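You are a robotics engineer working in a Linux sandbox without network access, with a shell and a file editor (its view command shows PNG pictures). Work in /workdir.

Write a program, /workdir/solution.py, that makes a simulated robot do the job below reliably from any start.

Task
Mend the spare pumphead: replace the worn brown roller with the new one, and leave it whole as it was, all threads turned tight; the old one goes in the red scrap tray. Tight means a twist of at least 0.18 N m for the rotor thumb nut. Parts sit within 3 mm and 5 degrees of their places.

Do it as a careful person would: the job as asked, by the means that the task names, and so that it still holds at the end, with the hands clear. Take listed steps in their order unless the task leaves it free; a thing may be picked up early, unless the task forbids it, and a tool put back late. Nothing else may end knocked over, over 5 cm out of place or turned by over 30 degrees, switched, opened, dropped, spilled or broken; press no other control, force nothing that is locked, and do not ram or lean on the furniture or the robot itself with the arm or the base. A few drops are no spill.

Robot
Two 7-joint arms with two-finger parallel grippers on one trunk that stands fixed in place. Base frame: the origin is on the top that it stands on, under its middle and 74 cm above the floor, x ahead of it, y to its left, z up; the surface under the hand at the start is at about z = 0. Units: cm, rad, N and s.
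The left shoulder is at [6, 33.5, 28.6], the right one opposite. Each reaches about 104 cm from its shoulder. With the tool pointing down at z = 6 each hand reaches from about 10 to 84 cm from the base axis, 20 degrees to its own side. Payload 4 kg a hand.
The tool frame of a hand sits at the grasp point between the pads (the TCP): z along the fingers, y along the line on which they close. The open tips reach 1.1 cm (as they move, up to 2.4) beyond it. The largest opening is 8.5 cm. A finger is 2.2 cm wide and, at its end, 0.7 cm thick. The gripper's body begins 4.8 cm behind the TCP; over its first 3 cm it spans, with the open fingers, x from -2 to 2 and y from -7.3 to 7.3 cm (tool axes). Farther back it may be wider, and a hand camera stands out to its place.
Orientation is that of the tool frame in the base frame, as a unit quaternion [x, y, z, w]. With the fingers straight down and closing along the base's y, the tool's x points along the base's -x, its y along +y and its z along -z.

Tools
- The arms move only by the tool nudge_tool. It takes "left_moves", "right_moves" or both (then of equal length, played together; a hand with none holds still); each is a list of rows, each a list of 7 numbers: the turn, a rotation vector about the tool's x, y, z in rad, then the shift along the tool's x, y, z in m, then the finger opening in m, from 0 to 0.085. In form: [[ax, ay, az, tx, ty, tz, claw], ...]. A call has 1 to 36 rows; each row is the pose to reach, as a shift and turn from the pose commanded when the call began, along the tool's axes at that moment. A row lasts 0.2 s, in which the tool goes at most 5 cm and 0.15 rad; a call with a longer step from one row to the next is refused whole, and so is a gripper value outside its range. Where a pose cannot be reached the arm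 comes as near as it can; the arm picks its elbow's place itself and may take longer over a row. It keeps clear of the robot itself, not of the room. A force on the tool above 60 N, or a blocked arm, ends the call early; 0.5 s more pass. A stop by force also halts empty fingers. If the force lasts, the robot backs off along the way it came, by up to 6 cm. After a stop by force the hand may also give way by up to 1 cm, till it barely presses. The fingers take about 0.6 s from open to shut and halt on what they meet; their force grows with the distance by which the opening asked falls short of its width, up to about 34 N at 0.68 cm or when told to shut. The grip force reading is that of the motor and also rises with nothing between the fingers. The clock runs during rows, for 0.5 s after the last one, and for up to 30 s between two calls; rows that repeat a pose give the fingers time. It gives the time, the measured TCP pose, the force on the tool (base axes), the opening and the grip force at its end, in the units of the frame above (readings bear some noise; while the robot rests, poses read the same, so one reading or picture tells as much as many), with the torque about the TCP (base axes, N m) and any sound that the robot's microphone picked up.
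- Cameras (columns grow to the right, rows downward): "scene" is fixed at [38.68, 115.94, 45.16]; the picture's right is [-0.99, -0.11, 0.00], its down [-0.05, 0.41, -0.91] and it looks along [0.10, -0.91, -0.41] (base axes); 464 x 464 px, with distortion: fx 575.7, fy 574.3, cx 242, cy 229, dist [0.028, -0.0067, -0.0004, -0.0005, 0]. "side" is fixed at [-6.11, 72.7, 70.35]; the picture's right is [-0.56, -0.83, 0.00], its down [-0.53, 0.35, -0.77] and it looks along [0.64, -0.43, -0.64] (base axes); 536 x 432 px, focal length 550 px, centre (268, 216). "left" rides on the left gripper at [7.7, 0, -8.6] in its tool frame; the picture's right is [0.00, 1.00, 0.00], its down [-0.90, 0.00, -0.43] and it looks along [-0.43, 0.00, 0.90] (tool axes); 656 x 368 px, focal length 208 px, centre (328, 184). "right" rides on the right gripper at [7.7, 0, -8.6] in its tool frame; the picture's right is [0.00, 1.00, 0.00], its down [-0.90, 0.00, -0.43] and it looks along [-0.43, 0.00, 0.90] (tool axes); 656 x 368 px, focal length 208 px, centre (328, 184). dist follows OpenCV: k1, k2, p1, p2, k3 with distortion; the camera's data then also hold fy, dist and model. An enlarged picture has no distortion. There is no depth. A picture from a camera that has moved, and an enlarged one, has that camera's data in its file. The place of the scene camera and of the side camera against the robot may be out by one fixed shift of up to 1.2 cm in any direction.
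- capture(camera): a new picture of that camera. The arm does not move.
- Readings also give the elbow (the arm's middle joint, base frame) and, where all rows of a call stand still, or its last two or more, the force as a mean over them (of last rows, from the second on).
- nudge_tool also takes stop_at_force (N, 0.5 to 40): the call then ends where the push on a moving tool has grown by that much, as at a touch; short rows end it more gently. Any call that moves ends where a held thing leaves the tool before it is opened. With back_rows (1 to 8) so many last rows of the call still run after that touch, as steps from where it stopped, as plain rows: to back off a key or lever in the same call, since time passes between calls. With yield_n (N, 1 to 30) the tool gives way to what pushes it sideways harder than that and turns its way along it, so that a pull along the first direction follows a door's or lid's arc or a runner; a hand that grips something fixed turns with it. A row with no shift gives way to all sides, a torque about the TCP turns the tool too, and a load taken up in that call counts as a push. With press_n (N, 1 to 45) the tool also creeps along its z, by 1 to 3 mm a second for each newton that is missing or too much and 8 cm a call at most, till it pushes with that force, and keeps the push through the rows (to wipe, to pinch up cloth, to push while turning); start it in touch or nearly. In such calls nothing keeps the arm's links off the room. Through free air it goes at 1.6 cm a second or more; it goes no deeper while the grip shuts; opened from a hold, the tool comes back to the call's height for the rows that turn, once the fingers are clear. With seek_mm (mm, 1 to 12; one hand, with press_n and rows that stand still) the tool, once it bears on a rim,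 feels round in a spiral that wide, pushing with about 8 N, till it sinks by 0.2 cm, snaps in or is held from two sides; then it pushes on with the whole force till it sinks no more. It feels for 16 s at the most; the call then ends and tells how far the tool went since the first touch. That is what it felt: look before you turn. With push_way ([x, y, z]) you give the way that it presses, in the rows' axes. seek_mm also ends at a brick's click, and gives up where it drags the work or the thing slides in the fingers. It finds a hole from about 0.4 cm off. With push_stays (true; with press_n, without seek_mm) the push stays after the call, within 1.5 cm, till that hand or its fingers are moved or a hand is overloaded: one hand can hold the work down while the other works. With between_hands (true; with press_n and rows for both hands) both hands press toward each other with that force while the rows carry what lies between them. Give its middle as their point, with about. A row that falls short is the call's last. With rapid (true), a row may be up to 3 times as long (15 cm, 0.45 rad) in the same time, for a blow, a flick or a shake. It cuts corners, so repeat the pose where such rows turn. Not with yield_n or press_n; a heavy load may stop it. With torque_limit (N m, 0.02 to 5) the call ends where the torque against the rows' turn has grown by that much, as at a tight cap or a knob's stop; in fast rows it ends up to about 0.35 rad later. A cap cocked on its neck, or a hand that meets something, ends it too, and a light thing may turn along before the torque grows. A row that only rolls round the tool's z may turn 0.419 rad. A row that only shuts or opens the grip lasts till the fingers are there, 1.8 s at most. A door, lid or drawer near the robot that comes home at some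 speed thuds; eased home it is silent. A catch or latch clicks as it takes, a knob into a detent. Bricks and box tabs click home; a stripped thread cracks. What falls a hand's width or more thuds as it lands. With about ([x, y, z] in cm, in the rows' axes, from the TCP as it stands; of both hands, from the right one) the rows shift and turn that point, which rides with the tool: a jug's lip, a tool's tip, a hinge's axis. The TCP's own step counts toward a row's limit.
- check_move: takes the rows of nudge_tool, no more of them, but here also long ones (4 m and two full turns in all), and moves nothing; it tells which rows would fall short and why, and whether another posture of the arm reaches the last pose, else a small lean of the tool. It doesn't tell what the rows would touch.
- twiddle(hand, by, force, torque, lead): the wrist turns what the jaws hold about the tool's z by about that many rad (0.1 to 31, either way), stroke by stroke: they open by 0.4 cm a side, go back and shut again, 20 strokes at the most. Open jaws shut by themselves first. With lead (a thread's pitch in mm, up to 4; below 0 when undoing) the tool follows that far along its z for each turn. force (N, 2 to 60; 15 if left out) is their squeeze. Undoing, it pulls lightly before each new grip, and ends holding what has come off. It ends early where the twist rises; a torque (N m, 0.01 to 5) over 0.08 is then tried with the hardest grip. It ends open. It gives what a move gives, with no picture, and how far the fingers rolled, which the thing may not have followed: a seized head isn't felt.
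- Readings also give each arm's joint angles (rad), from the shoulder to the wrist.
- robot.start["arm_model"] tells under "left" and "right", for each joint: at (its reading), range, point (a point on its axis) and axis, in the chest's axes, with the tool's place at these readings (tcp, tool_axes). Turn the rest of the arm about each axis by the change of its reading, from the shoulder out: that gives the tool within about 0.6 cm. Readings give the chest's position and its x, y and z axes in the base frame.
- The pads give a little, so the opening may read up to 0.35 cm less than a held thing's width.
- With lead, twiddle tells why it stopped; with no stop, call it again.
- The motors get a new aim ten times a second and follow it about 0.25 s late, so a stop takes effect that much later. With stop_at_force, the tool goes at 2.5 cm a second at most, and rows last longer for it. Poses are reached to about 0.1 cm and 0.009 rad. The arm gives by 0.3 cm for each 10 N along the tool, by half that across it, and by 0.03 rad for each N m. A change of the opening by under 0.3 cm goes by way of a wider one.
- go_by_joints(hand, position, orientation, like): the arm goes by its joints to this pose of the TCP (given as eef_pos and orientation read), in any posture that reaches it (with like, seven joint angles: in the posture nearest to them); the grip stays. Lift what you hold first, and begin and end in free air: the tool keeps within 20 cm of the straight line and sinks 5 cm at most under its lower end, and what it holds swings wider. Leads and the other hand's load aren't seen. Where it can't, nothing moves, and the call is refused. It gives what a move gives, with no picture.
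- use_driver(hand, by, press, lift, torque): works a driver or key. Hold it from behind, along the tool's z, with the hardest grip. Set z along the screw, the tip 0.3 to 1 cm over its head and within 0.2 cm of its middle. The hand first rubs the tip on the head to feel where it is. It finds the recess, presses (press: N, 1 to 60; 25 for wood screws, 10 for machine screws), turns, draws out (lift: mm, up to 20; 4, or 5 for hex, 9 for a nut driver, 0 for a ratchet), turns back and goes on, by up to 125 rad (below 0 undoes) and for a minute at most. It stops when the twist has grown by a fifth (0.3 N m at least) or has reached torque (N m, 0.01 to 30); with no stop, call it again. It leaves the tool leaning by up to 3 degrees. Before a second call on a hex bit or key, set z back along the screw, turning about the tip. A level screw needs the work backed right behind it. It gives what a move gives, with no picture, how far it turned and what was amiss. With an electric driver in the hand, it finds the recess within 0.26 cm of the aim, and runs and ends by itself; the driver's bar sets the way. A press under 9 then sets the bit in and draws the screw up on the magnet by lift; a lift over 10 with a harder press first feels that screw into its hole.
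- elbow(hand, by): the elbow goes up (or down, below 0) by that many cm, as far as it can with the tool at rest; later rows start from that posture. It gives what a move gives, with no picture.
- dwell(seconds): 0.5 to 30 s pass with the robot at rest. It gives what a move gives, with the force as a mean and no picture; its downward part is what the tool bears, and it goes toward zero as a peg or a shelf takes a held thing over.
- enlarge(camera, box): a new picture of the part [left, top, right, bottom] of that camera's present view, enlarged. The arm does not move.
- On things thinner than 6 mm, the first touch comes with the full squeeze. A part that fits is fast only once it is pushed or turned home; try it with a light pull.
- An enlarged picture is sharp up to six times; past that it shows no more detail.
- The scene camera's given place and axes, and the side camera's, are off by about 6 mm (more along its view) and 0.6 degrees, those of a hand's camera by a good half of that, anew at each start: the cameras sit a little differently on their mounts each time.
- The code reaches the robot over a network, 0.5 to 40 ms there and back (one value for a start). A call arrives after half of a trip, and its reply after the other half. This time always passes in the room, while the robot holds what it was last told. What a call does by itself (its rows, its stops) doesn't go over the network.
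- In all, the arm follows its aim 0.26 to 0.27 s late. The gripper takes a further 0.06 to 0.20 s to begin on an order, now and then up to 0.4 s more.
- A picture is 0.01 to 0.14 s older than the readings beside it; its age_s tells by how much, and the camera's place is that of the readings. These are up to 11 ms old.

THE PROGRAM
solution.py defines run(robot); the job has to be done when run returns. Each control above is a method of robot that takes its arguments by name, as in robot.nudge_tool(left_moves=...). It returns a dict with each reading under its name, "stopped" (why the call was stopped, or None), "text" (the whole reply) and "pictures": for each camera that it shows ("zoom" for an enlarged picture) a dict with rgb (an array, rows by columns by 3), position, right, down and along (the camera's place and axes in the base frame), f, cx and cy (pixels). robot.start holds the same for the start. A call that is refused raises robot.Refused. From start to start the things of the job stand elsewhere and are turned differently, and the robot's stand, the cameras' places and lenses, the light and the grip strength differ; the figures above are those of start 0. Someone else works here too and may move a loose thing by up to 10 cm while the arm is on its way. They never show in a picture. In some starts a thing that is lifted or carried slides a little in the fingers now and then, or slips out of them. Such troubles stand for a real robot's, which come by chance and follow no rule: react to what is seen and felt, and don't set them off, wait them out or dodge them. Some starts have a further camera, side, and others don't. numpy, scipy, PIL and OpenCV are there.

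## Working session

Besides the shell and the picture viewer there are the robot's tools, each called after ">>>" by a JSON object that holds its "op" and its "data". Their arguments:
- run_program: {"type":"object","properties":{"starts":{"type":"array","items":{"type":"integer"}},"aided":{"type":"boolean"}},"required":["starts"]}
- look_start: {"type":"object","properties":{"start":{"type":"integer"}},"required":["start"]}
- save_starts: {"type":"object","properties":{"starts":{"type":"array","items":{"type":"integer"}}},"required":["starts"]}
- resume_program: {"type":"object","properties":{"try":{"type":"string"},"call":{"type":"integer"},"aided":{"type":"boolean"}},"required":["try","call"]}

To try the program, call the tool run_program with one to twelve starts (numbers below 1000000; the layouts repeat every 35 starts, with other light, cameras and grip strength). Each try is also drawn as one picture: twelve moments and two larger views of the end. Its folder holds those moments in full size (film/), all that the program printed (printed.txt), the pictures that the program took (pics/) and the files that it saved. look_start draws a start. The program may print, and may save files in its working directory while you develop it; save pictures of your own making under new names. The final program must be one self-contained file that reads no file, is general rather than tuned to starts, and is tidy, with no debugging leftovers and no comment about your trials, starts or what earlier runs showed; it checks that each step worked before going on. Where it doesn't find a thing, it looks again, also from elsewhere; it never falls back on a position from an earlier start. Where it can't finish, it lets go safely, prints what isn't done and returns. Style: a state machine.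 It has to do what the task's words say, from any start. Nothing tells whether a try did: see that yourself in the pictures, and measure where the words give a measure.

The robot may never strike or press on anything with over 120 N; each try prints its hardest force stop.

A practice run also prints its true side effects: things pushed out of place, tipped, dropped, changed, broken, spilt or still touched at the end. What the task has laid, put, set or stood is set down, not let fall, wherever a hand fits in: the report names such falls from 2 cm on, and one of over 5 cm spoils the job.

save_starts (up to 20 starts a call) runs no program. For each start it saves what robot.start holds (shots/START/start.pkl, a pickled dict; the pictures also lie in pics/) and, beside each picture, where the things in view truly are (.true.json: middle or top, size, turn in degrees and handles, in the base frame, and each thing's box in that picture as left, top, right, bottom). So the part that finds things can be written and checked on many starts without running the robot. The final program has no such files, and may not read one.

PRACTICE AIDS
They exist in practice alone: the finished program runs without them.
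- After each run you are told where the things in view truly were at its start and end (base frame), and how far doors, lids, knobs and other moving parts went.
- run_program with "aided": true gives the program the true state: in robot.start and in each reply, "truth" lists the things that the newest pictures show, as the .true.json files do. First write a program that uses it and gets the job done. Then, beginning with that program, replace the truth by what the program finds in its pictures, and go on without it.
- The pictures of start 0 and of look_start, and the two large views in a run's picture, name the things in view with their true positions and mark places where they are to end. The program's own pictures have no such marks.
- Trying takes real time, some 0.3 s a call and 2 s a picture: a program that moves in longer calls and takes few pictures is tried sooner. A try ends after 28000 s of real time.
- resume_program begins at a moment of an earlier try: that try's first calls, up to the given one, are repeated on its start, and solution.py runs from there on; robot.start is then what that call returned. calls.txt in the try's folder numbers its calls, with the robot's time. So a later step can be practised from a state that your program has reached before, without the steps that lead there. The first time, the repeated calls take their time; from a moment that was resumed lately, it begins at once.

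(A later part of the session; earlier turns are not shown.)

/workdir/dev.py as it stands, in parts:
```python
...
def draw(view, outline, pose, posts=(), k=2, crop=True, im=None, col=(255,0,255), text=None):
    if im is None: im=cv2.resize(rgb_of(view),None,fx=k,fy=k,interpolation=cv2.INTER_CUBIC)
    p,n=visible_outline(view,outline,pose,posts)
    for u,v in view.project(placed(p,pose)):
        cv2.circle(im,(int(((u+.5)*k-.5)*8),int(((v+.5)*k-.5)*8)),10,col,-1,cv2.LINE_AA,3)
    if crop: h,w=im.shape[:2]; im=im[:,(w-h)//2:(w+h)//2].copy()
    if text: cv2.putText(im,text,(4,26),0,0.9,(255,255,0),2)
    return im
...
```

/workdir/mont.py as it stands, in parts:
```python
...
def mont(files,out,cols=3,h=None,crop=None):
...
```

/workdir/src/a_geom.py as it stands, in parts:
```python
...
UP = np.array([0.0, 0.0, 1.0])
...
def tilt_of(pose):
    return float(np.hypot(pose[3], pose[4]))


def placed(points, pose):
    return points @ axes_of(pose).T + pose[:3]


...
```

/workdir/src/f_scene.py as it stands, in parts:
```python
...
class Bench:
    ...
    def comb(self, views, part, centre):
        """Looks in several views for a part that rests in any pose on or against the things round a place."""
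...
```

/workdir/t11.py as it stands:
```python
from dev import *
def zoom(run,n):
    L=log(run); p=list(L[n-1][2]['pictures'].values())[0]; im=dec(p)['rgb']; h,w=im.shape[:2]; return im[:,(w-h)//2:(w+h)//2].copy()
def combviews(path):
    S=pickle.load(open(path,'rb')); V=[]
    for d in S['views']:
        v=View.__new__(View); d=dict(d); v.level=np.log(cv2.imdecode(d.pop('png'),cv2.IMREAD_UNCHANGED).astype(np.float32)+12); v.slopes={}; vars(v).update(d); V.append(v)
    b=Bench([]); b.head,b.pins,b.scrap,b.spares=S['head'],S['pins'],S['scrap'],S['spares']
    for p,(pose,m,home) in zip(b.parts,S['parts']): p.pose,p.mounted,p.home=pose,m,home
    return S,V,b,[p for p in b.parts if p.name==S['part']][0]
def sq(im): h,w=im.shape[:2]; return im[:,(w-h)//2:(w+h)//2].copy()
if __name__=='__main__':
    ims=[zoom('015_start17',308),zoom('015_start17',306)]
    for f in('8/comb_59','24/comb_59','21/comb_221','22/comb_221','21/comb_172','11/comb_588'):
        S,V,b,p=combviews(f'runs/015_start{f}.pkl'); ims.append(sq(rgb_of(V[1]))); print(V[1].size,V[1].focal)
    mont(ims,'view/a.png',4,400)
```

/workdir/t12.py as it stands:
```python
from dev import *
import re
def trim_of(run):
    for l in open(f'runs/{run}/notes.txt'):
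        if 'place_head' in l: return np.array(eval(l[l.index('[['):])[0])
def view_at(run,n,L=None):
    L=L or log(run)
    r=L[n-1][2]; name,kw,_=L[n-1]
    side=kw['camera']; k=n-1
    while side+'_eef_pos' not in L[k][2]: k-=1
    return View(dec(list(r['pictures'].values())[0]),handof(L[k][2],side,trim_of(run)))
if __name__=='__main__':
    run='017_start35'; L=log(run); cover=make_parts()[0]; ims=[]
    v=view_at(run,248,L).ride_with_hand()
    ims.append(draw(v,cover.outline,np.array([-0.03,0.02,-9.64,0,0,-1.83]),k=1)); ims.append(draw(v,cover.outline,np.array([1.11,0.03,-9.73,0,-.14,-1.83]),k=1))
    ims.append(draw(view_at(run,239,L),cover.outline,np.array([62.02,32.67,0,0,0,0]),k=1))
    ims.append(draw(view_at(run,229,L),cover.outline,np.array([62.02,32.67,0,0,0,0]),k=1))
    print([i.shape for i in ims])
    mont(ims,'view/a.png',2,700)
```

>>> {"op": "run_program", "data": {"starts": [64,67,70,72,73,74,75,76], "aided": true}}

```text
start 64: the program ran to its end; ended at 740 s after 278 calls; force stops 0; side effects: none; picture: runs/021_start64/film.png
truly, at the start (base frame, cm): spare pumphead middle [20.5, -4.3, 4.2], turned 20.0 degrees; new roller middle [41.9, 4.4, 1.2], turned -3.0 degrees; white roller middle [21.9, -2.7, 4.7], turned 20.0 degrees; white roller middle [18.4, -4.0, 4.7], turned 20.0 degrees; rotor disc middle [20.5, -4.3, 6.3], turned 20.0 degrees; brass collar middle [20.5, -4.3, 7.2], turned 20.0 degrees; rotor thumb nut middle [20.5, -4.3, 8.6], turned 20.0 degrees; clear rotor cover middle [20.5, -4.3, 7.6], turned 20.0 degrees; worn brown roller middle [21.2, -6.3, 4.7], turned 20.0 degrees; red scrap tray top [28.1, -25.9, 0.4], turned 79.0 degrees; green spares tray middle [30.6, 11.7, 0.6], turned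 76.0 degrees; red scrap tray middle [28.1, -25.9, 1.4], turned 79.0 degrees
truly, at the end (base frame, cm): spare pumphead middle [20.5, -4.4, 4.2], turned 21.0 degrees; new roller middle [21.2, -6.3, 4.7], turned -27.0 degrees; white roller middle [21.8, -2.7, 4.7], turned 20.0 degrees; white roller middle [18.5, -4.0, 4.7], turned 21.0 degrees; rotor disc middle [20.5, -4.4, 6.3], turned 20.0 degrees; brass collar middle [20.5, -4.4, 7.2], turned 20.0 degrees; rotor thumb nut middle [20.5, -4.4, 8.6], turned 86.0 degrees; clear rotor cover middle [20.5, -4.4, 7.6], turned 21.0 degrees; worn brown roller middle [28.0, -25.8, 1.6], turned 1.0 degrees; red scrap tray top [28.1, -25.9, 0.4], turned 79.0 degrees
cover: set aside
thumb nut: set aside
collar: set aside
set_aside: the left hand did not get to its place (stopped in row 12 (left hand): the held thing left the tool; the commanded pose is now the measured one)
disc: set aside
worn roller: put in the scrap tray
new roller: mounted
disc: mounted
collar: mounted
thumb nut: mounted
cover: mounted
The pumphead is mended.
real 1425 cpu 99

start 67: the program ran to its end; ended at 831 s after 341 calls; force stops 0; side effects: none; picture: runs/021_start67/film.png
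truly, at the start (base frame, cm): spare pumphead middle [39.0, -31.9, 4.2], turned 143.0 degrees; new roller middle [37.1, -15.8, 1.2], turned 171.0 degrees; white roller middle [36.9, -31.7, 4.7], turned 143.0 degrees; white roller middle [39.8, -33.9, 4.7], turned 143.0 degrees; rotor disc middle [39.0, -31.9, 6.3], turned 143.0 degrees; brass collar middle [39.0, -31.9, 7.2], turned 143.0 degrees; rotor thumb nut middle [39.0, -31.9, 8.6], turned 143.0 degrees; clear rotor cover middle [39.0, -31.9, 7.6], turned 143.0 degrees; worn brown roller middle [40.3, -30.2, 4.7], turned 143.0 degrees; red scrap tray top [56.6, -43.2, 0.4], turned 166.0 degrees; red scrap tray middle [56.6, -43.2, 1.4], turned 166.0 degrees; green spares tray middle [29.7, -9.7, 0.6], turned 135.0 degrees
truly, at the end (base frame, cm): spare pumphead middle [39.0, -31.9, 4.2], turned 143.0 degrees; new roller middle [40.3, -30.2, 4.7], turned 120.0 degrees; white roller middle [37.0, -31.7, 4.7], turned 143.0 degrees; white roller middle [39.8, -33.8, 4.7], turned 143.0 degrees; rotor disc middle [39.0, -31.9, 6.3], turned 143.0 degrees; brass collar middle [39.0, -31.9, 7.2], turned 143.0 degrees; rotor thumb nut middle [39.0, -31.9, 8.6], turned -69.0 degrees; clear rotor cover middle [39.0, -31.9, 7.6], turned 143.0 degrees; worn brown roller middle [56.3, -43.1, 1.6], turned 82.0 degrees; red scrap tray top [56.6, -43.2, 0.4], turned 166.0 degrees
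cover: set aside
thumb nut: set aside
collar: set aside
set_aside: the right hand did not get to its place (DRILL: the held thing left the tool)
reach_loose: the disc is not in the fingers
disc: set aside
scrap: the right hand did not get to its place (DRILL: the held thing left the tool)
worn roller: put in the scrap tray
bring: the right hand did not get to its place (DRILL: the held thing left the tool)
new roller: mounted
disc: mounted
collar: mounted
thumb nut: mounted
cover: mounted
The pumphead is mended.
real 1561 cpu 145

start 70: the program ran to its end; ended at 754 s after 329 calls; force stops 0; side effects: none; picture: runs/021_start70/film.png
truly, at the start (base frame, cm): spare pumphead middle [43.0, 36.7, 4.2], turned -175.0 degrees; new roller middle [36.0, 21.8, 1.2], turned 67.0 degrees; white roller middle [41.3, 35.5, 4.7], turned -175.0 degrees; white roller middle [44.9, 35.8, 4.7], turned -175.0 degrees; rotor disc middle [43.0, 36.7, 6.3], turned -175.0 degrees; brass collar middle [43.0, 36.7, 7.2], turned -175.0 degrees; rotor thumb nut middle [43.0, 36.7, 8.6], turned -175.0 degrees; clear rotor cover middle [43.0, 36.7, 7.6], turned -175.0 degrees; worn brown roller middle [42.9, 38.8, 4.7], turned -175.0 degrees; red scrap tray top [61.9, 60.6, 0.4], turned -157.0 degrees; red scrap tray middle [61.9, 60.6, 1.4], turned -157.0 degrees; green spares tray middle [24.4, 30.9, 0.6], turned -137.0 degrees
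truly, at the end (base frame, cm): spare pumphead middle [43.0, 36.7, 4.2], turned -175.0 degrees; new roller middle [42.8, 38.8, 4.7], turned 102.0 degrees; white roller middle [41.3, 35.5, 4.7], turned -175.0 degrees; white roller middle [44.9, 35.8, 4.7], turned -175.0 degrees; rotor disc middle [43.0, 36.7, 6.3], turned -175.0 degrees; brass collar middle [43.0, 36.7, 7.2], turned -175.0 degrees; rotor thumb nut middle [43.0, 36.7, 8.6], turned 77.0 degrees; clear rotor cover middle [43.0, 36.7, 7.6], turned -175.0 degrees; worn brown roller middle [61.6, 60.4, 1.6], turned -160.0 degrees; red scrap tray top [61.9, 60.6, 0.4], turned -157.0 degrees
cover: set aside
set_aside: the left hand did not get to its place (DRILL: the held thing left the tool)
thumb nut: set aside
collar: set aside
set_aside: the left hand did not get to its place (DRILL: the held thing left the tool)
disc: set aside
worn roller: put in the scrap tray
new roller: mounted
disc: mounted
collar: mounted
thumb nut: mounted
cover: mounted
The pumphead is mended.
real 1307 cpu 28

start 72: the program ran to its end; ended at 805 s after 338 calls; force stops 0; side effects: none; picture: runs/021_start72/film.png
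truly, at the start (base frame, cm): spare pumphead middle [37.4, 32.3, 4.2], turned -157.0 degrees; new roller middle [14.8, 17.1, 1.6], turned -74.0 degrees; white roller middle [36.1, 30.7, 4.7], turned -157.0 degrees; white roller middle [39.5, 32.1, 4.7], turned -157.0 degrees; rotor disc middle [37.4, 32.3, 6.3], turned -157.0 degrees; brass collar middle [37.4, 32.3, 7.2], turned -157.0 degrees; rotor thumb nut middle [37.4, 32.3, 8.6], turned -157.0 degrees; clear rotor cover middle [37.4, 32.3, 7.6], turned -157.0 degrees; worn brown roller middle [36.6, 34.3, 4.7], turned -157.0 degrees; red scrap tray top [53.8, 51.7, 0.4], turned -141.0 degrees; red scrap tray middle [53.8, 51.7, 1.4], turned -141.0 degrees; green spares tray middle [16.6, 18.1, 0.6], turned -103.0 degrees
truly, at the end (base frame, cm): spare pumphead middle [37.3, 32.3, 4.2], turned -157.0 degrees; new roller middle [36.5, 34.2, 4.7], turned 68.0 degrees; white roller middle [36.0, 30.6, 4.7], turned -157.0 degrees; white roller middle [39.4, 32.0, 4.7], turned -157.0 degrees; rotor disc middle [37.3, 32.3, 6.3], turned -157.0 degrees; brass collar middle [37.3, 32.3, 7.2], turned -157.0 degrees; rotor thumb nut middle [37.3, 32.3, 8.6], turned -87.0 degrees; clear rotor cover middle [37.3, 32.3, 7.6], turned -157.0 degrees; worn brown roller middle [53.5, 51.4, 1.6], turned -157.0 degrees; red scrap tray top [53.8, 51.7, 0.4], turned -141.0 degrees
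cover: set aside
thumb nut: set aside
collar: set aside
set_aside: the left hand did not get to its place (stopped in row 5 (left hand): the held thing left the tool; the commanded pose is now the measured one)
disc: set aside
scrap: the left hand did not get to its place (DRILL: the held thing left the tool)
worn roller: put in the scrap tray
new roller: mounted
disc: mounted
collar: mounted
thumb nut: mounted
cover: mounted
The pumphead is mended.
real 1538 cpu 120

start 73: the program ran to its end; ended at 590 s after 215 calls; force stops 0; side effects: none; picture: runs/021_start73/film.png
truly, at the start (base frame, cm): spare pumphead middle [49.0, -34.7, 4.2], turned -174.0 degrees; new roller middle [33.8, -26.4, 1.2], turned 78.0 degrees; white roller middle [47.3, -36.0, 4.7], turned -174.0 degrees; white roller middle [50.9, -35.6, 4.7], turned -174.0 degrees; rotor disc middle [49.0, -34.7, 6.3], turned -174.0 degrees; brass collar middle [49.0, -34.7, 7.2], turned -174.0 degrees; rotor thumb nut middle [49.0, -34.7, 8.6], turned -174.0 degrees; clear rotor cover middle [49.0, -34.7, 7.6], turned -174.0 degrees; worn brown roller middle [48.8, -32.7, 4.7], turned -174.0 degrees; red scrap tray top [61.6, -52.2, 0.4], turned 104.0 degrees; green spares tray middle [35.1, -12.1, 0.6], turned 126.0 degrees; red scrap tray middle [61.6, -52.2, 1.4], turned 104.0 degrees
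truly, at the end (base frame, cm): spare pumphead middle [49.0, -34.7, 4.2], turned -174.0 degrees; new roller middle [33.8, -26.4, 1.2], turned 78.0 degrees; white roller middle [47.3, -36.0, 4.7], turned -174.0 degrees; white roller middle [50.9, -35.6, 4.7], turned -174.0 degrees; rotor disc middle [48.9, -34.7, 6.3], turned -173.0 degrees; brass collar middle [49.0, -33.7, 7.7], turned -160.0 degrees; rotor thumb nut middle [64.9, -34.4, 0.9], turned -165.0 degrees; clear rotor cover middle [41.3, -53.2, 4.6], turned 156.0 degrees; worn brown roller middle [48.8, -32.6, 4.7], turned -174.0 degrees; red scrap tray top [61.6, -52.2, 0.4], turned 104.0 degrees
cover: set aside
thumb nut: set aside
set_aside: the right hand did not get to its place (DRILL: the held thing left the tool)
hunt: the collar is nowhere to be seen
reach_loose: the collar is not in the fingers
hunt: the collar is nowhere to be seen
Not done: the collar is not set aside.
Not done: the disc is not set aside.
Not done: the worn roller is not put in the scrap tray.
Not done: the new roller is not mounted.
Not done: the disc is not mounted.
Not done: the collar is not mounted.
Not done: the thumb nut is not mounted.
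Not done: the cover is not mounted.
real 1000 cpu 130

start 74: the program ran to its end; ended at 958 s after 501 calls; force stops 0; side effects: none; picture: runs/021_start74/film.png
truly, at the start (base frame, cm): spare pumphead middle [40.1, -40.2, 4.2], turned 70.0 degrees; new roller middle [42.2, -3.2, 1.2], turned -8.0 degrees; white roller middle [39.8, -38.2, 4.7], turned 70.0 degrees; white roller middle [38.6, -41.6, 4.7], turned 70.0 degrees; rotor disc middle [40.1, -40.2, 6.3], turned 70.0 degrees; brass collar middle [40.1, -40.2, 7.2], turned 70.0 degrees; rotor thumb nut middle [40.1, -40.2, 8.6], turned 70.0 degrees; clear rotor cover middle [40.1, -40.2, 7.6], turned 70.0 degrees; worn brown roller middle [42.1, -40.9, 4.7], turned 70.0 degrees; red scrap tray top [65.3, -47.8, 0.4], turned 156.0 degrees; red scrap tray middle [65.3, -47.8, 1.4], turned 156.0 degrees; green spares tray middle [28.6, -17.7, 0.6], turned 108.0 degrees
truly, at the end (base frame, cm): spare pumphead middle [40.1, -40.2, 4.2], turned 70.0 degrees; new roller middle [42.1, -41.0, 4.7], turned -118.0 degrees; white roller middle [39.7, -38.1, 4.7], turned 70.0 degrees; white roller middle [38.5, -41.6, 4.7], turned 70.0 degrees; rotor disc middle [40.1, -40.2, 6.3], turned 70.0 degrees; brass collar middle [40.1, -40.2, 7.2], turned 70.0 degrees; rotor thumb nut middle [40.1, -40.2, 8.6], turned 32.0 degrees; clear rotor cover middle [40.1, -40.2, 7.6], turned 75.0 degrees; worn brown roller middle [64.9, -47.9, 1.6], turned 71.0 degrees; red scrap tray top [65.3, -47.8, 0.4], turned 156.0 degrees
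cover: set aside
thumb nut: set aside
collar: set aside
disc: set aside
worn roller: put in the scrap tray
bring: the right hand did not get to its place (stopped in row 16 (right hand): the held thing left the tool; the commanded pose is now the measured one)
reach_loose: the new roller is not in the fingers
reach_loose: the new roller is not in the fingers
new roller: mounted
disc: mounted
collar: mounted
bring: the right hand did not get to its place (DRILL: the held thing left the tool)
start_thread: the nut missed the shaft
start_thread: the nut missed the shaft
start_thread: the nut missed the shaft
thumb nut: mounted
cover: mounted
The pumphead is mended.
real 1661 cpu 44

start 75: the program ran to its end; ended at 661 s after 257 calls; force stops 0; side effects: none; picture: runs/021_start75/film.png
truly, at the start (base frame, cm): spare pumphead middle [45.3, -29.3, 4.2], turned 164.0 degrees; new roller middle [40.9, -6.0, 1.2], turned -17.0 degrees; white roller middle [43.3, -29.8, 4.7], turned 164.0 degrees; white roller middle [46.8, -30.8, 4.7], turned 164.0 degrees; rotor disc middle [45.3, -29.3, 6.3], turned 164.0 degrees; brass collar middle [45.3, -29.3, 7.2], turned 164.0 degrees; rotor thumb nut middle [45.3, -29.3, 8.6], turned 164.0 degrees; clear rotor cover middle [45.3, -29.3, 7.6], turned 164.0 degrees; worn brown roller middle [45.9, -27.3, 4.7], turned 164.0 degrees; red scrap tray top [58.8, -42.7, 0.4], turned 140.0 degrees; green spares tray middle [25.4, -10.2, 0.6], turned 135.0 degrees; red scrap tray middle [58.8, -42.7, 1.4], turned 140.0 degrees
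truly, at the end (base frame, cm): spare pumphead middle [45.3, -29.3, 4.2], turned 164.0 degrees; new roller middle [45.9, -27.3, 4.7], turned -48.0 degrees; white roller middle [43.3, -29.8, 4.7], turned 164.0 degrees; white roller middle [46.8, -30.8, 4.7], turned 164.0 degrees; rotor disc middle [45.3, -29.2, 6.3], turned 164.0 degrees; brass collar middle [45.3, -29.3, 7.2], turned 164.0 degrees; rotor thumb nut middle [45.3, -29.3, 8.6], turned -58.0 degrees; clear rotor cover middle [45.3, -29.3, 7.6], turned 164.0 degrees; worn brown roller middle [58.5, -42.8, 1.6], turned 149.0 degrees; red scrap tray top [58.8, -42.7, 0.4], turned 140.0 degrees
cover: set aside
set_aside: the right hand did not get to its place (DRILL: the held thing left the tool)
thumb nut: set aside
collar: set aside
disc: set aside
worn roller: put in the scrap tray
new roller: mounted
disc: mounted
collar: mounted
thumb nut: mounted
cover: mounted
The pumphead is mended.
real 1256 cpu 26

start 76: the program ran to its end; ended at 792 s after 334 calls; force stops 0; side effects: none; picture: runs/021_start76/film.png
truly, at the start (base frame, cm): spare pumphead middle [45.8, 30.7, 4.2], turned -169.0 degrees; new roller middle [25.0, 22.0, 1.2], turned 79.0 degrees; white roller middle [44.2, 29.4, 4.7], turned -169.0 degrees; rotor disc middle [45.8, 30.7, 6.3], turned -169.0 degrees; brass collar middle [45.8, 30.7, 7.2], turned -169.0 degrees; rotor thumb nut middle [45.8, 30.7, 8.6], turned -169.0 degrees; clear rotor cover middle [45.8, 30.7, 7.6], turned -169.0 degrees; worn brown roller middle [45.4, 32.8, 4.7], turned -169.0 degrees; red scrap tray top [51.4, 53.3, 0.4], turned -102.0 degrees; red scrap tray middle [51.4, 53.3, 1.4], turned -102.0 degrees; green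 spares tray middle [17.4, 14.7, 0.6], turned -128.0 degrees
truly, at the end (base frame, cm): spare pumphead middle [45.8, 30.7, 4.2], turned -169.0 degrees; new roller middle [45.4, 32.8, 4.7], turned 136.0 degrees; white roller middle [44.2, 29.4, 4.7], turned -169.0 degrees; white roller middle [47.7, 30.0, 4.7], turned -169.0 degrees; rotor disc middle [45.7, 30.8, 6.3], turned -170.0 degrees; brass collar middle [45.7, 30.8, 7.2], turned -150.0 degrees; rotor thumb nut middle [45.8, 30.7, 8.6], turned 31.0 degrees; clear rotor cover middle [45.8, 30.7, 7.6], turned -169.0 degrees; worn brown roller middle [50.8, 52.7, 1.6], turned 119.0 degrees; red scrap tray top [51.4, 53.3, 0.4], turned -102.0 degrees
cover: set aside
thumb nut: set aside
collar: set aside
disc: set aside
scrap: the left hand did not get to its place (DRILL: the held thing left the tool)
worn roller: put in the scrap tray
new roller: mounted
disc: mounted
bring: the left hand did not get to its place (DRILL: the held thing left the tool)
collar: mounted
thumb nut: mounted
cover: mounted
The pumphead is mended.
real 1332 cpu 63
```

```bash
cd /workdir; awk '$1>=95' runs/021_start73/notes.txt | cut -c1-220 | head -70; cat t26.py; cat t22.py
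```

```text
 101  314.5    head [-0.08  0.04  0.    0.    0.   -0.  ]
 101  314.5    comb collar None mid None true [49.4, -33.5, 7.6] tilt 92 cpu 28.23
 109  356.7    judge collar [ 51.78 -23.11  -0.     0.     0.     0.25] 0.48
 109  356.7    judge collar [ 52.88 -24.37   1.08  -0.4   -1.54   0.25] 0.52
 124  380.6 !! Trouble('the collar is nowhere to be seen')
 124  380.6 == recover collar left
 125  382.2 == hunt collar left
 143  408.4    head [-0.14  0.25  0.63  0.    0.   -0.  ]
 143  408.4    place_head [ 48.8  -34.43   0.63   0.     0.     0.1 ] [[-0.024, -0.101, 0.682, -0.001, -0.001, 0.0]]
 143  408.4    comb collar [ 48.94 -33.47   8.29  -1.52   0.6    0.25] mid [ 49.16 -32.91   8.26] true [49.4, -33.5, 7.6] tilt 92 cpu 22.62
 143  408.4 == found collar left [ 49.16 -32.91   8.26] tilt 93.79 true [49.4, -33.5, 7.6] tilt 92
 143  408.4 == reach_loose collar left
 144  408.4    choose left [ 49.61 -31.77   9.94   4.33  -0.78] polar [78.09  2.17] of 104
 151  440.1 !! Trouble('the collar is not in the fingers')
 151  440.1 == recover collar left
 153  442.3   nudge_tool {'stop_at_force': 20} [49.56, -31.82, 10.91] F [0.1, 0.4, 0.4] w 0.00 j7 -1.46   stopped in row 4 (left hand): the held thing left the tool
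 153  442.3 == hunt collar left
 172  465.4    head [ 0.01  0.08 -0.02  0.    0.    0.  ]
 172  465.4    comb collar None mid None true [49.0, -33.7, 7.7] tilt 90 cpu 23.22
 194  526.3 !! Trouble('the collar is nowhere to be seen')
 194  526.3 == recover collar right
 195  527.6 == hunt collar right
 201  534.8   elbow {'by': 15} [49.03, -33.49, 24.93] F [-0.4, 0.5, 0.1] w 8.53 j7 1.41   
 213  550.7    head [-0.12  0.11  0.    0.    0.    0.01]
 213  550.7    comb collar [ 49.12 -34.19   7.56  -1.5   -0.55   0.26] mid [ 48.91 -33.62   7.54] true [49.0, -33.7, 7.7] tilt 90 cpu 29.50
 213  550.7 == found collar right [ 48.91 -33.62   7.54] tilt 91.46 true [49.0, -33.7, 7.7] tilt 90
 213  550.7 == give_up collar right
from t12 import *
# t26.py run:n ... : show the pictures of these calls, with the best judged pose
ims=[]; Ls={}; P={p.name:p for p in make_parts()}
for a in sys.argv[1:]:
    run,n=a.split(':'); L=Ls.setdefault(run,None) or log(run); Ls[run]=L
    v=view_at(run,int(n),L); J=[l for l in open(f'runs/{run}/notes.txt') if l.split()[0]==n and ' judge ' in l]
    im=rgb_of(v).copy()
    if J:
        l=max(J,key=lambda l:float(l.split()[-1])); part=P[l[l.index('judge')+6:l.index('[')].strip()]; pose=np.array(l[l.index('[')+1:l.index(']')].split(),float)
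        if abs(pose[0])<3 and abs(pose[1])<3: v=v.ride_with_hand()
        im=draw(v,part.outline,pose,k=1,crop=False); print(a,l.strip())
    cv2.putText(im,a[4:],(4,26),0,0.9,(255,255,0),2); ims.append(im)
mont(ims,'view/a.png',3,330)
from t12 import *
def story(run,lo,hi,name):
    L=log(run)
    for l in open(f'runs/{run}/notes.txt'):
        w=l.split()
        if w and w[0].isdigit() and lo<=int(w[0])<=hi and not(w[2]=='=='):
            r=L[int(w[0])-1][2]; t=tru(r,name); h=tru(r,'spare pumphead')
            print(l.rstrip()[:150].replace('nudge_tool ','').replace('stopped in row','row'),'|',t and (t['centre'],t['tilt'],t['yaw']),h and h['centre'][:2])
if __name__=='__main__': story(sys.argv[1],int(sys.argv[2]),int(sys.argv[3]),sys.argv[4])
```

```bash
cd /workdir; awk '$1>=140' runs/021_start74/notes.txt | grep -v "judge\|elbow" | cut -c1-200 | sed -n '1,60p'; echo ...; grep -n "DRILL" runs/021_start74/notes.txt | cut -c1-80
```

```text
 140  363.1 == bring new roller right
 141  363.1    choose right [ 42.16 -41.06   6.93   2.8    0.  ] polar [37.03 -0.13] of 2
 142  366.7   nudge_tool {} [46.18, -29.9, 6.61] F [-0.3, 0.5, 0.3] w 0.00 j7 -0.27   stopped in row 16 (right hand): the held thing left the tool
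 142  366.7 !! Trouble('the right hand did not get to its place (stopped in row 16 (right hand): the held thing left the tool; the commanded pose is now the measured one)')
 142  366.7 == recover new roller right
 144  371.9 == hunt new roller right
 148  373.2 == found new roller right [ 43.64 -21.52   1.  ] tilt 88.94 true [43.5, -21.4, 1.0] tilt 90
 148  373.2 == reach_loose new roller right
 149  373.2    choose right [ 45.02 -21.28   3.57   3.31  -0.78] polar [40.74 -0.13] of 112
 158  384.7 !! Trouble('the new roller is not in the fingers')
 158  384.7 == recover new roller right
 160  386.6   nudge_tool {'stop_at_force': 20} [44.87, -21.28, 4.8] F [0.1, -0.4, 0.8] w 0.01 j7 -0.17   stopped in row 3 (right hand): the held thing left the tool
 160  386.6 == hunt new roller right
 164  389.4 == found new roller right [ 43.57 -21.57   1.  ] tilt 91.65 true [43.5, -21.4, 1.0] tilt 90
 164  389.4 == reach_loose new roller right
 165  389.4    choose right [ 44.96 -21.33   3.57   3.31  -0.78] polar [40.66 -0.12] of 112
 175  401.0 !! Trouble('the new roller is not in the fingers')
 175  401.0 == recover new roller right
 177  407.0 == hunt new roller right
 181  409.0 == found new roller right [ 43.55 -21.51   0.96] tilt 88.41 true [43.5, -21.4, 1.0] tilt 90
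 181  409.0 == reach_loose new roller right
 182  409.0    choose right [ 43.55 -21.51   2.96   4.62   0.  ] polar [39.26  1.19] of 112
 191  421.0 == lift new roller right
 192  422.1 == bring new roller right
 192  422.1 == set_aside new roller right
 193  422.1    choose right [ 51.61 -54.07   2.3    4.63   0.42] polar [50.23  1.92] of 24
 202  435.3   nudge_tool {'stop_at_force': 3} [51.5, -53.99, 3.08] F [-0.2, 0.4, -0.2] w 2.42 j7 2.33   stopped in row 11 (right hand): touch
 204  439.0 == inspect new roller right
 205  439.0 == found new roller right [ 51.72 -53.79   0.96] tilt 90.63 true [51.6, -53.6, 1.0] tilt 90
 205  439.0 == reach_loose new roller right
 206  439.0    choose right [ 52.84 -53.9    2.78   3.04  -0.6 ] polar [51.28  0.32] of 140
 219  453.7 == lift new roller right
 220  454.8 == bring new roller right
 220  454.8 == set_aside new roller right
 221  454.8    choose right [ 50.62 -52.31   2.87   1.47   0.78] polar [48.61 -1.26] of 24
 232  472.1   nudge_tool {'stop_at_force': 3} [50.65, -52.34, 2.78] F [0.5, 0.5, 1.2] w 2.02 j7 -2.39   stopped in row 12 (right hand): touch
 234  475.6 == inspect new roller right
 235  475.6 == hunt new roller right
 242  481.1 == found new roller right [ 50.61 -53.4    1.2 ] tilt 0.00 true [50.6, -53.3, 1.2] tilt 180
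 242  481.1 == reach_loose new roller right
 243  481.1    choose right [ 50.61 -53.4    3.5    1.55   0.  ] polar [49.05 -1.16] of 394
 252  491.9 == lift new roller right
 253  493.0 == bring new roller right
 254  493.0    choose right [ 42.17 -41.07   7.     2.8    0.  ] polar [37.05 -0.13] of 2
 256  495.8    head [-0.12  0.06  0.    0.    0.   -0.  ]
 257  495.8    hold [ 0.1   0.06 -3.49  0.   -0.    1.3 ] w 1.95
 260  499.8 == push_home new roller right
 261  503.3   nudge_tool {'stop_at_force': 3} [42.23, -41.0, 9.14] F [-0.3, 1.0, -0.1] w 1.95 j7 -0.41   stopped in row 15 (right hand): touch
 262  512.4   nudge_tool {'press_n': 8, 'seek_mm': 3} [42.21, -41.03, 7.01] F [-0.2, 1.4, 0.7] w 1.95 j7 -0.41   stopped in row 4 (right hand): it sank and bears again, or is held from two sides
 265  515.8    seated True
 265  515.8 == reach_loose disc right
 266  515.8    choose right [ 62.58 -30.7    2.1    3.05   0.  ] polar [56.61 -0.13] of 60
 275  527.4 == lift disc right
 276  528.5 == bring disc right
 277  528.5    choose right [ 40.16 -40.34   8.03   2.79   0.  ] polar [34.93 -0.14] of 3
 279  531.5    head [ 0.02 -0.01  0.    0.    0.   -0.01]
 280  531.5    hold [ 0.01  0.08 -2.02  0.   -0.   -3.14] w 5.56
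 284  535.6 == push_home disc right
 285  537.2   nudge_tool {'stop_at_force': 3} [40.3, -40.29, 10.48] F [0.7, 0.0, 0.2] w 5.56 j7 -0.40   stopped in row 6 (right hand): touch
 286  541.6   nudge_tool {'press_n': 8, 'seek_mm': 3} [40.23, -40.19, 9.58] F [-0.8, -0.2, 0.6] w 5.56 j7 -0.43   stopped in row 4 (right hand): it sank and bears again, or is held from two sides
...
211: 329  601.2   nudge_tool {} [41.17, -37.06, 12.22] F [-0.5, 0.3, 0.1] w 0.00
212: 329  601.2 !! Trouble('the right hand did not get to its place (DRILL: the 
```

```bash
cd /workdir; cat t19.py; ls runs/021_start73/; awk '$1>=325' runs/021_start74/notes.txt | grep -v "elbow" | cut -c1-200 | sed -n '1,75p'
```

```text
from t11 import *
import os
cv2.setNumThreads(1)
from multiprocessing import Pool
H={'cover':4.55,'thumb nut':.85,'collar':.6,'disc':.3,'new roller':1.2,'worn roller':1.2}
def one(f):
    S,V,b,part=combviews(f); R=[]; j=b.judge; b.judge=lambda *a:R.append(j(*a)) or R[-1]
    t0=time.process_time(); r=b.comb(V,part,S['centre']); t=S['truth']
    R.sort(key=lambda x:-x[1]); c=lambda p:placed(H[part.name]*UP,p)
    right=[s for p,s in R if np.linalg.norm(c(p)-t['centre'])<.5]; wrong=[s for p,s in R if np.linalg.norm(c(p)-t['centre'])>=.5]
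    return f"{f[14:-4]:16s} {part.name:12s} true d {apart(t['centre'],b.head):4.1f} z {t['centre'][2]:4.1f} tilt {t['tilt']:3d} | right {max(right+[0]):.2f} wrong {max(wrong+[0]):.2f} | best err {np.linalg.norm(c(R[0][0])-t['centre']):5.2f} tilt {np.degrees(tilt_of(R[0][0])):4.0f} rise {b.rises(part,R[0][0],np.zeros((1,3)))[0]:.2f} cpu {time.process_time()-t0:.0f}"
if __name__=='__main__':
    F=[];seen=set()
    for f in sorted(glob.glob('runs/0*/comb_*.pkl'),key=lambda f:(f.split('/')[1],int(f.split('_')[-1][:-4]))):
        S=pickle.load(open(f,'rb')); t=S['truth']
        if t is None or apart(t['centre'],S['centre'])>12 or t['centre'][2]<0 or f[5:8] not in sys.argv[1:] or os.environ.get('PART','') not in S['part']: continue
        key=(f.split('/')[1],S['part'],tuple(np.round(np.array(t['centre'])/2)))
        if key not in seen: seen.add(key); F.append(f)
    print(len(F),flush=True)
    with Pool(2) as p:
        for l in p.imap(one,F): print(l,flush=True)
calls.txt
comb_101.pkl
comb_143.pkl
comb_172.pkl
comb_213.pkl
film
film.png
log.pkl
notes.txt
pics
printed.txt
solution.py
 326  595.3 == lift thumb nut right
 327  596.4 == bring thumb nut right
 328  596.4    choose right [ 40.18 -40.25  10.37   4.93   0.  ] polar [34.93  2.  ] of 3
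 328  596.4    drill at 6.72
 329  601.2   nudge_tool {} [41.17, -37.06, 12.22] F [-0.5, 0.3, 0.1] w 0.00 j7 0.87   DRILL: the held thing left the tool
 329  601.2 !! Trouble('the right hand did not get to its place (DRILL: the held thing left the tool)')
 329  601.2 == recover thumb nut right
 331  604.4 == hunt thumb nut right
 335  605.6    judge thumb nut [ 37.76 -29.54   1.7    3.14   0.    -0.16] 0.73
 335  605.6    judge thumb nut [ 37.86 -28.81   0.48   0.77  -0.02  -0.16] 0.57
 335  605.6    judge thumb nut [ 37.83 -29.5   -0.     0.     0.    -0.16] 0.62
 335  605.6    judge thumb nut [ 39.03 -29.17   1.24   0.45  -1.48  -0.16] 0.38
 335  605.6 == found thumb nut right [ 37.76 -29.54   0.55] tilt 180.00 true [37.6, -29.5, 0.9] tilt 180
 335  605.6 == reach_loose thumb nut right
 336  605.6    choose right [ 37.99 -28.69   2.7    4.45  -0.78] polar [32.27  1.18] of 352
 340  610.1    judge thumb nut [ 37.77 -29.59   1.7    3.14   0.    -0.16] 0.94
 345  614.0    judge thumb nut [ 37.73 -29.64   1.71   3.14   0.    -0.16] 0.89
 348  618.1 == lift thumb nut right
 349  619.4 == bring thumb nut right
 349  619.4 == set_aside thumb nut right
 350  619.4    choose right [ 49.5  -28.03   0.95   4.71   0.78] polar [43.77  1.46] of 24
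 360  636.2   nudge_tool {'stop_at_force': 3} [49.42, -28.05, 2.49] F [0.1, 0.2, 1.3] w 2.56 j7 2.66   stopped in row 9 (right hand): touch
 362  639.9 == inspect thumb nut right
 363  639.9    judge thumb nut [ 49.29 -24.58   1.7    3.14   0.    -0.42] 0.50
 363  639.9    judge thumb nut [ 49.65 -23.66   0.5    0.72  -0.31  -0.42] 0.58
 363  639.9    judge thumb nut [ 49.36 -24.37   0.     0.     0.    -0.42] 0.71
 363  639.9    judge thumb nut [ 50.36 -25.03   1.24  -0.75  -1.34  -0.42] 0.51
 363  639.9 == found thumb nut right [ 49.36 -24.37   1.15] tilt 0.00 true [49.3, -24.0, 0.9] tilt 180
 363  639.9 == reach_loose thumb nut right
 364  639.9    choose right [ 49.36 -24.37   2.7    4.81   0.  ] polar [44.2   1.47] of 426
 369  645.5    judge thumb nut [ 49.35 -23.9    0.     0.     0.    -0.42] 0.62
 371  647.5    judge thumb nut [ 49.3  -23.76  -0.     0.     0.    -0.42] 0.63
 374  651.6 == lift thumb nut right
 375  652.8 == bring thumb nut right
 376  652.8    choose right [ 40.19 -40.31  10.52   4.93   0.  ] polar [34.95  2.  ] of 3
 378  655.4    head [ 0.01  0.    0.    0.    0.   -0.  ]
 379  655.4    judge thumb nut [ 0.06  0.05 -2.72  0.   -0.    1.04] 0.43
 379  655.4    judge thumb nut [-0.3   0.07 -3.29  0.   -0.    1.04] 0.76
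 379  655.4    judge thumb nut [-0.29  0.07 -3.3   0.   -0.    1.04] 0.76
 379  655.4    judge thumb nut [ 0.02  0.07 -3.16  0.   -0.37  1.04] 0.78
 379  655.4    hold [-0.3   0.07 -3.29  0.   -0.    1.04] w 2.58
 382  658.1 == start_thread thumb nut right
 383  660.9 !! Trouble('the nut missed the shaft')
 383  660.9 == recover thumb nut right
 384  661.8 == lift thumb nut right
 385  663.1 == bring thumb nut right
 386  663.1    choose right [ 40.32 -40.65  11.09   5.33   0.  ] polar [35.15  2.41] of 3
 388  664.7    head [-0.01 -0.08  0.    0.    0.   -0.  ]
 389  664.7    judge thumb nut [-0.25  0.07 -3.29  0.   -0.    1.04] 0.71
 389  664.7    judge thumb nut [-0.31  0.07 -3.22  0.   -0.    1.04] 0.75
 389  664.7    judge thumb nut [-0.3   0.07 -3.23  0.   -0.    1.04] 0.75
 389  664.7    judge thumb nut [ 0.09  0.07 -3.18  0.   -0.38  1.04] 0.70
 389  664.7    hold [-0.25  0.07 -3.29  0.   -0.    1.04] w 2.58
 392  667.7 == start_thread thumb nut right
 393  670.5 !! Trouble('the nut missed the shaft')
 393  670.5 == recover thumb nut right
 394  671.4 == lift thumb nut right
 395  673.0 == bring thumb nut right
 396  673.0    choose right [ 40.06 -40.58  11.09   4.43   0.  ] polar [34.89  1.51] of 3
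 398  675.1    head [-0.04 -0.12  0.    0.    0.   -0.  ]
 399  675.1    judge thumb nut [-0.3   0.09 -3.29  0.   -0.    1.04] 0.72
 399  675.1    judge thumb nut [-0.29  0.09 -3.29  0.   -0.    1.04] 0.73
 399  675.1    judge thumb nut [-0.3   0.09 -3.29  0.   -0.    1.04] 0.73
 399  675.1    judge thumb nut [-0.06  0.08 -3.38  0.   -0.17  1.04] 0.80
 399  675.1    hold [-0.3   0.09 -3.29  0.   -0.    1.04] w 2.58
 402  678.2 == start_thread thumb nut right
 403  680.9 !! Trouble('the nut missed the shaft')
 403  680.9 == recover thumb nut right
 404  681.8 == lift thumb nut right
 405  683.4 == set_aside thumb nut right
 406  683.4    choose right [ 49.2  -26.9    3.49   3.12   0.  ] polar [43.62 -0.16] of 24
 409  691.2   nudge_tool {'stop_at_force': 3} [49.2, -26.87, 2.73] F [0.2, -0.3, 0.9] w 2.51 j7 0.41   stopped in row 14 (right hand): touch
 411  694.7 == inspect thumb nut right
 412  694.7    judge thumb nut [ 49.55 -27.     1.7    3.14   0.    -2.12] 0.96
 412  694.7    judge thumb nut [ 49.35 -26.95   0.48   0.07   0.61  -2.12] 0.68
```

```bash
cd /workdir; cat t11.py | head -30; cat > t33.py <<'EOF'
from t11 import *
H={'cover':4.55,'thumb nut':.85,'collar':.6,'disc':.3,'new roller':1.2,'worn roller':1.2}
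f=sys.argv[1]
S,V,b,part=combviews(f); R=[]; j=b.judge; b.judge=lambda *a:R.append(j(*a)) or R[-1]
r=b.comb(V,part,S['centre']); t=S['truth']; R.sort(key=lambda x:-x[1]); print(t)
for p,s in R[:5]: print(np.round(placed(H[part.name]*UP,p),2),round(np.degrees(tilt_of(p))),round(s,2))
mont([draw(v,part.outline,R[0][0],k=1,crop=False) for v in V],'view/a.png',3,600)
EOF
python t33.py runs/021_start73/comb_101.pkl
```

```text
from dev import *
def zoom(run,n):
    L=log(run); p=list(L[n-1][2]['pictures'].values())[0]; im=dec(p)['rgb']; h,w=im.shape[:2]; return im[:,(w-h)//2:(w+h)//2].copy()
def combviews(path):
    S=pickle.load(open(path,'rb')); V=[]
    for d in S['views']:
        v=View.__new__(View); d=dict(d); v.level=np.log(cv2.imdecode(d.pop('png'),cv2.IMREAD_UNCHANGED).astype(np.float32)+12); v.slopes={}; vars(v).update(d); V.append(v)
    b=Bench([]); b.head,b.pins,b.scrap,b.spares=S['head'],S['pins'],S['scrap'],S['spares']
    for p,(pose,m,home) in zip(b.parts,S['parts']): p.pose,p.mounted,p.home=pose,m,home
    return S,V,b,[p for p in b.parts if p.name==S['part']][0]
def sq(im): h,w=im.shape[:2]; return im[:,(w-h)//2:(w+h)//2].copy()
if __name__=='__main__':
    ims=[zoom('015_start17',308),zoom('015_start17',306)]
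    for f in('8/comb_59','24/comb_59','21/comb_221','22/comb_221','21/comb_172','11/comb_588'):
        S,V,b,p=combviews(f'runs/015_start{f}.pkl'); ims.append(sq(rgb_of(V[1]))); print(V[1].size,V[1].focal)
    mont(ims,'view/a.png',4,400)
{'name': 'brass collar', 'centre': [49.4, -33.5, 7.6], 'size': [2.2, 2.2, 1.2], 'yaw': 161.0, 'tilt': 92, 'foot_top_z': [6.2, 9.1]}
[ 49.39 -33.52   7.46] 65 0.6
[ 43.24 -36.15   2.44] 81 0.18
[ 56.97 -46.39   0.29] 63 0.15
[ 46.13 -32.38   5.83] 63 0.14
[ 41.73 -33.12   1.16] 78 0.14
```

View /workdir/view/a.png

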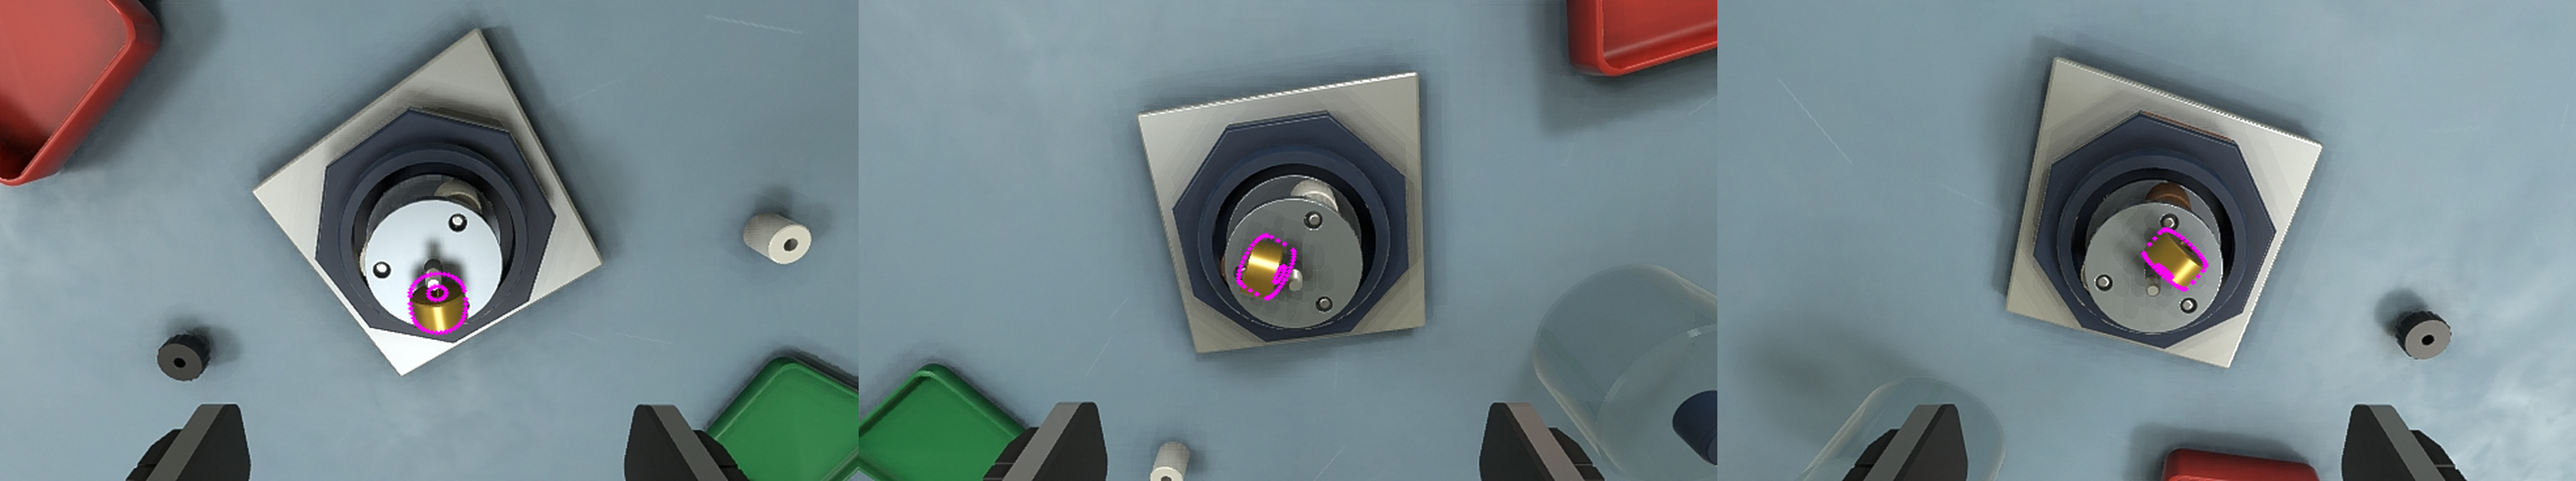

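```bash
cd /workdir; (time python t19.py 015 018 019 021 > /tmp/comb_before.txt) 2>&1 | grep real; cat /tmp/comb_before.txt
```

```text
Still running in the background as job /tmp/bash_jobs.1000/75005217aa45 (pid 7596).
```

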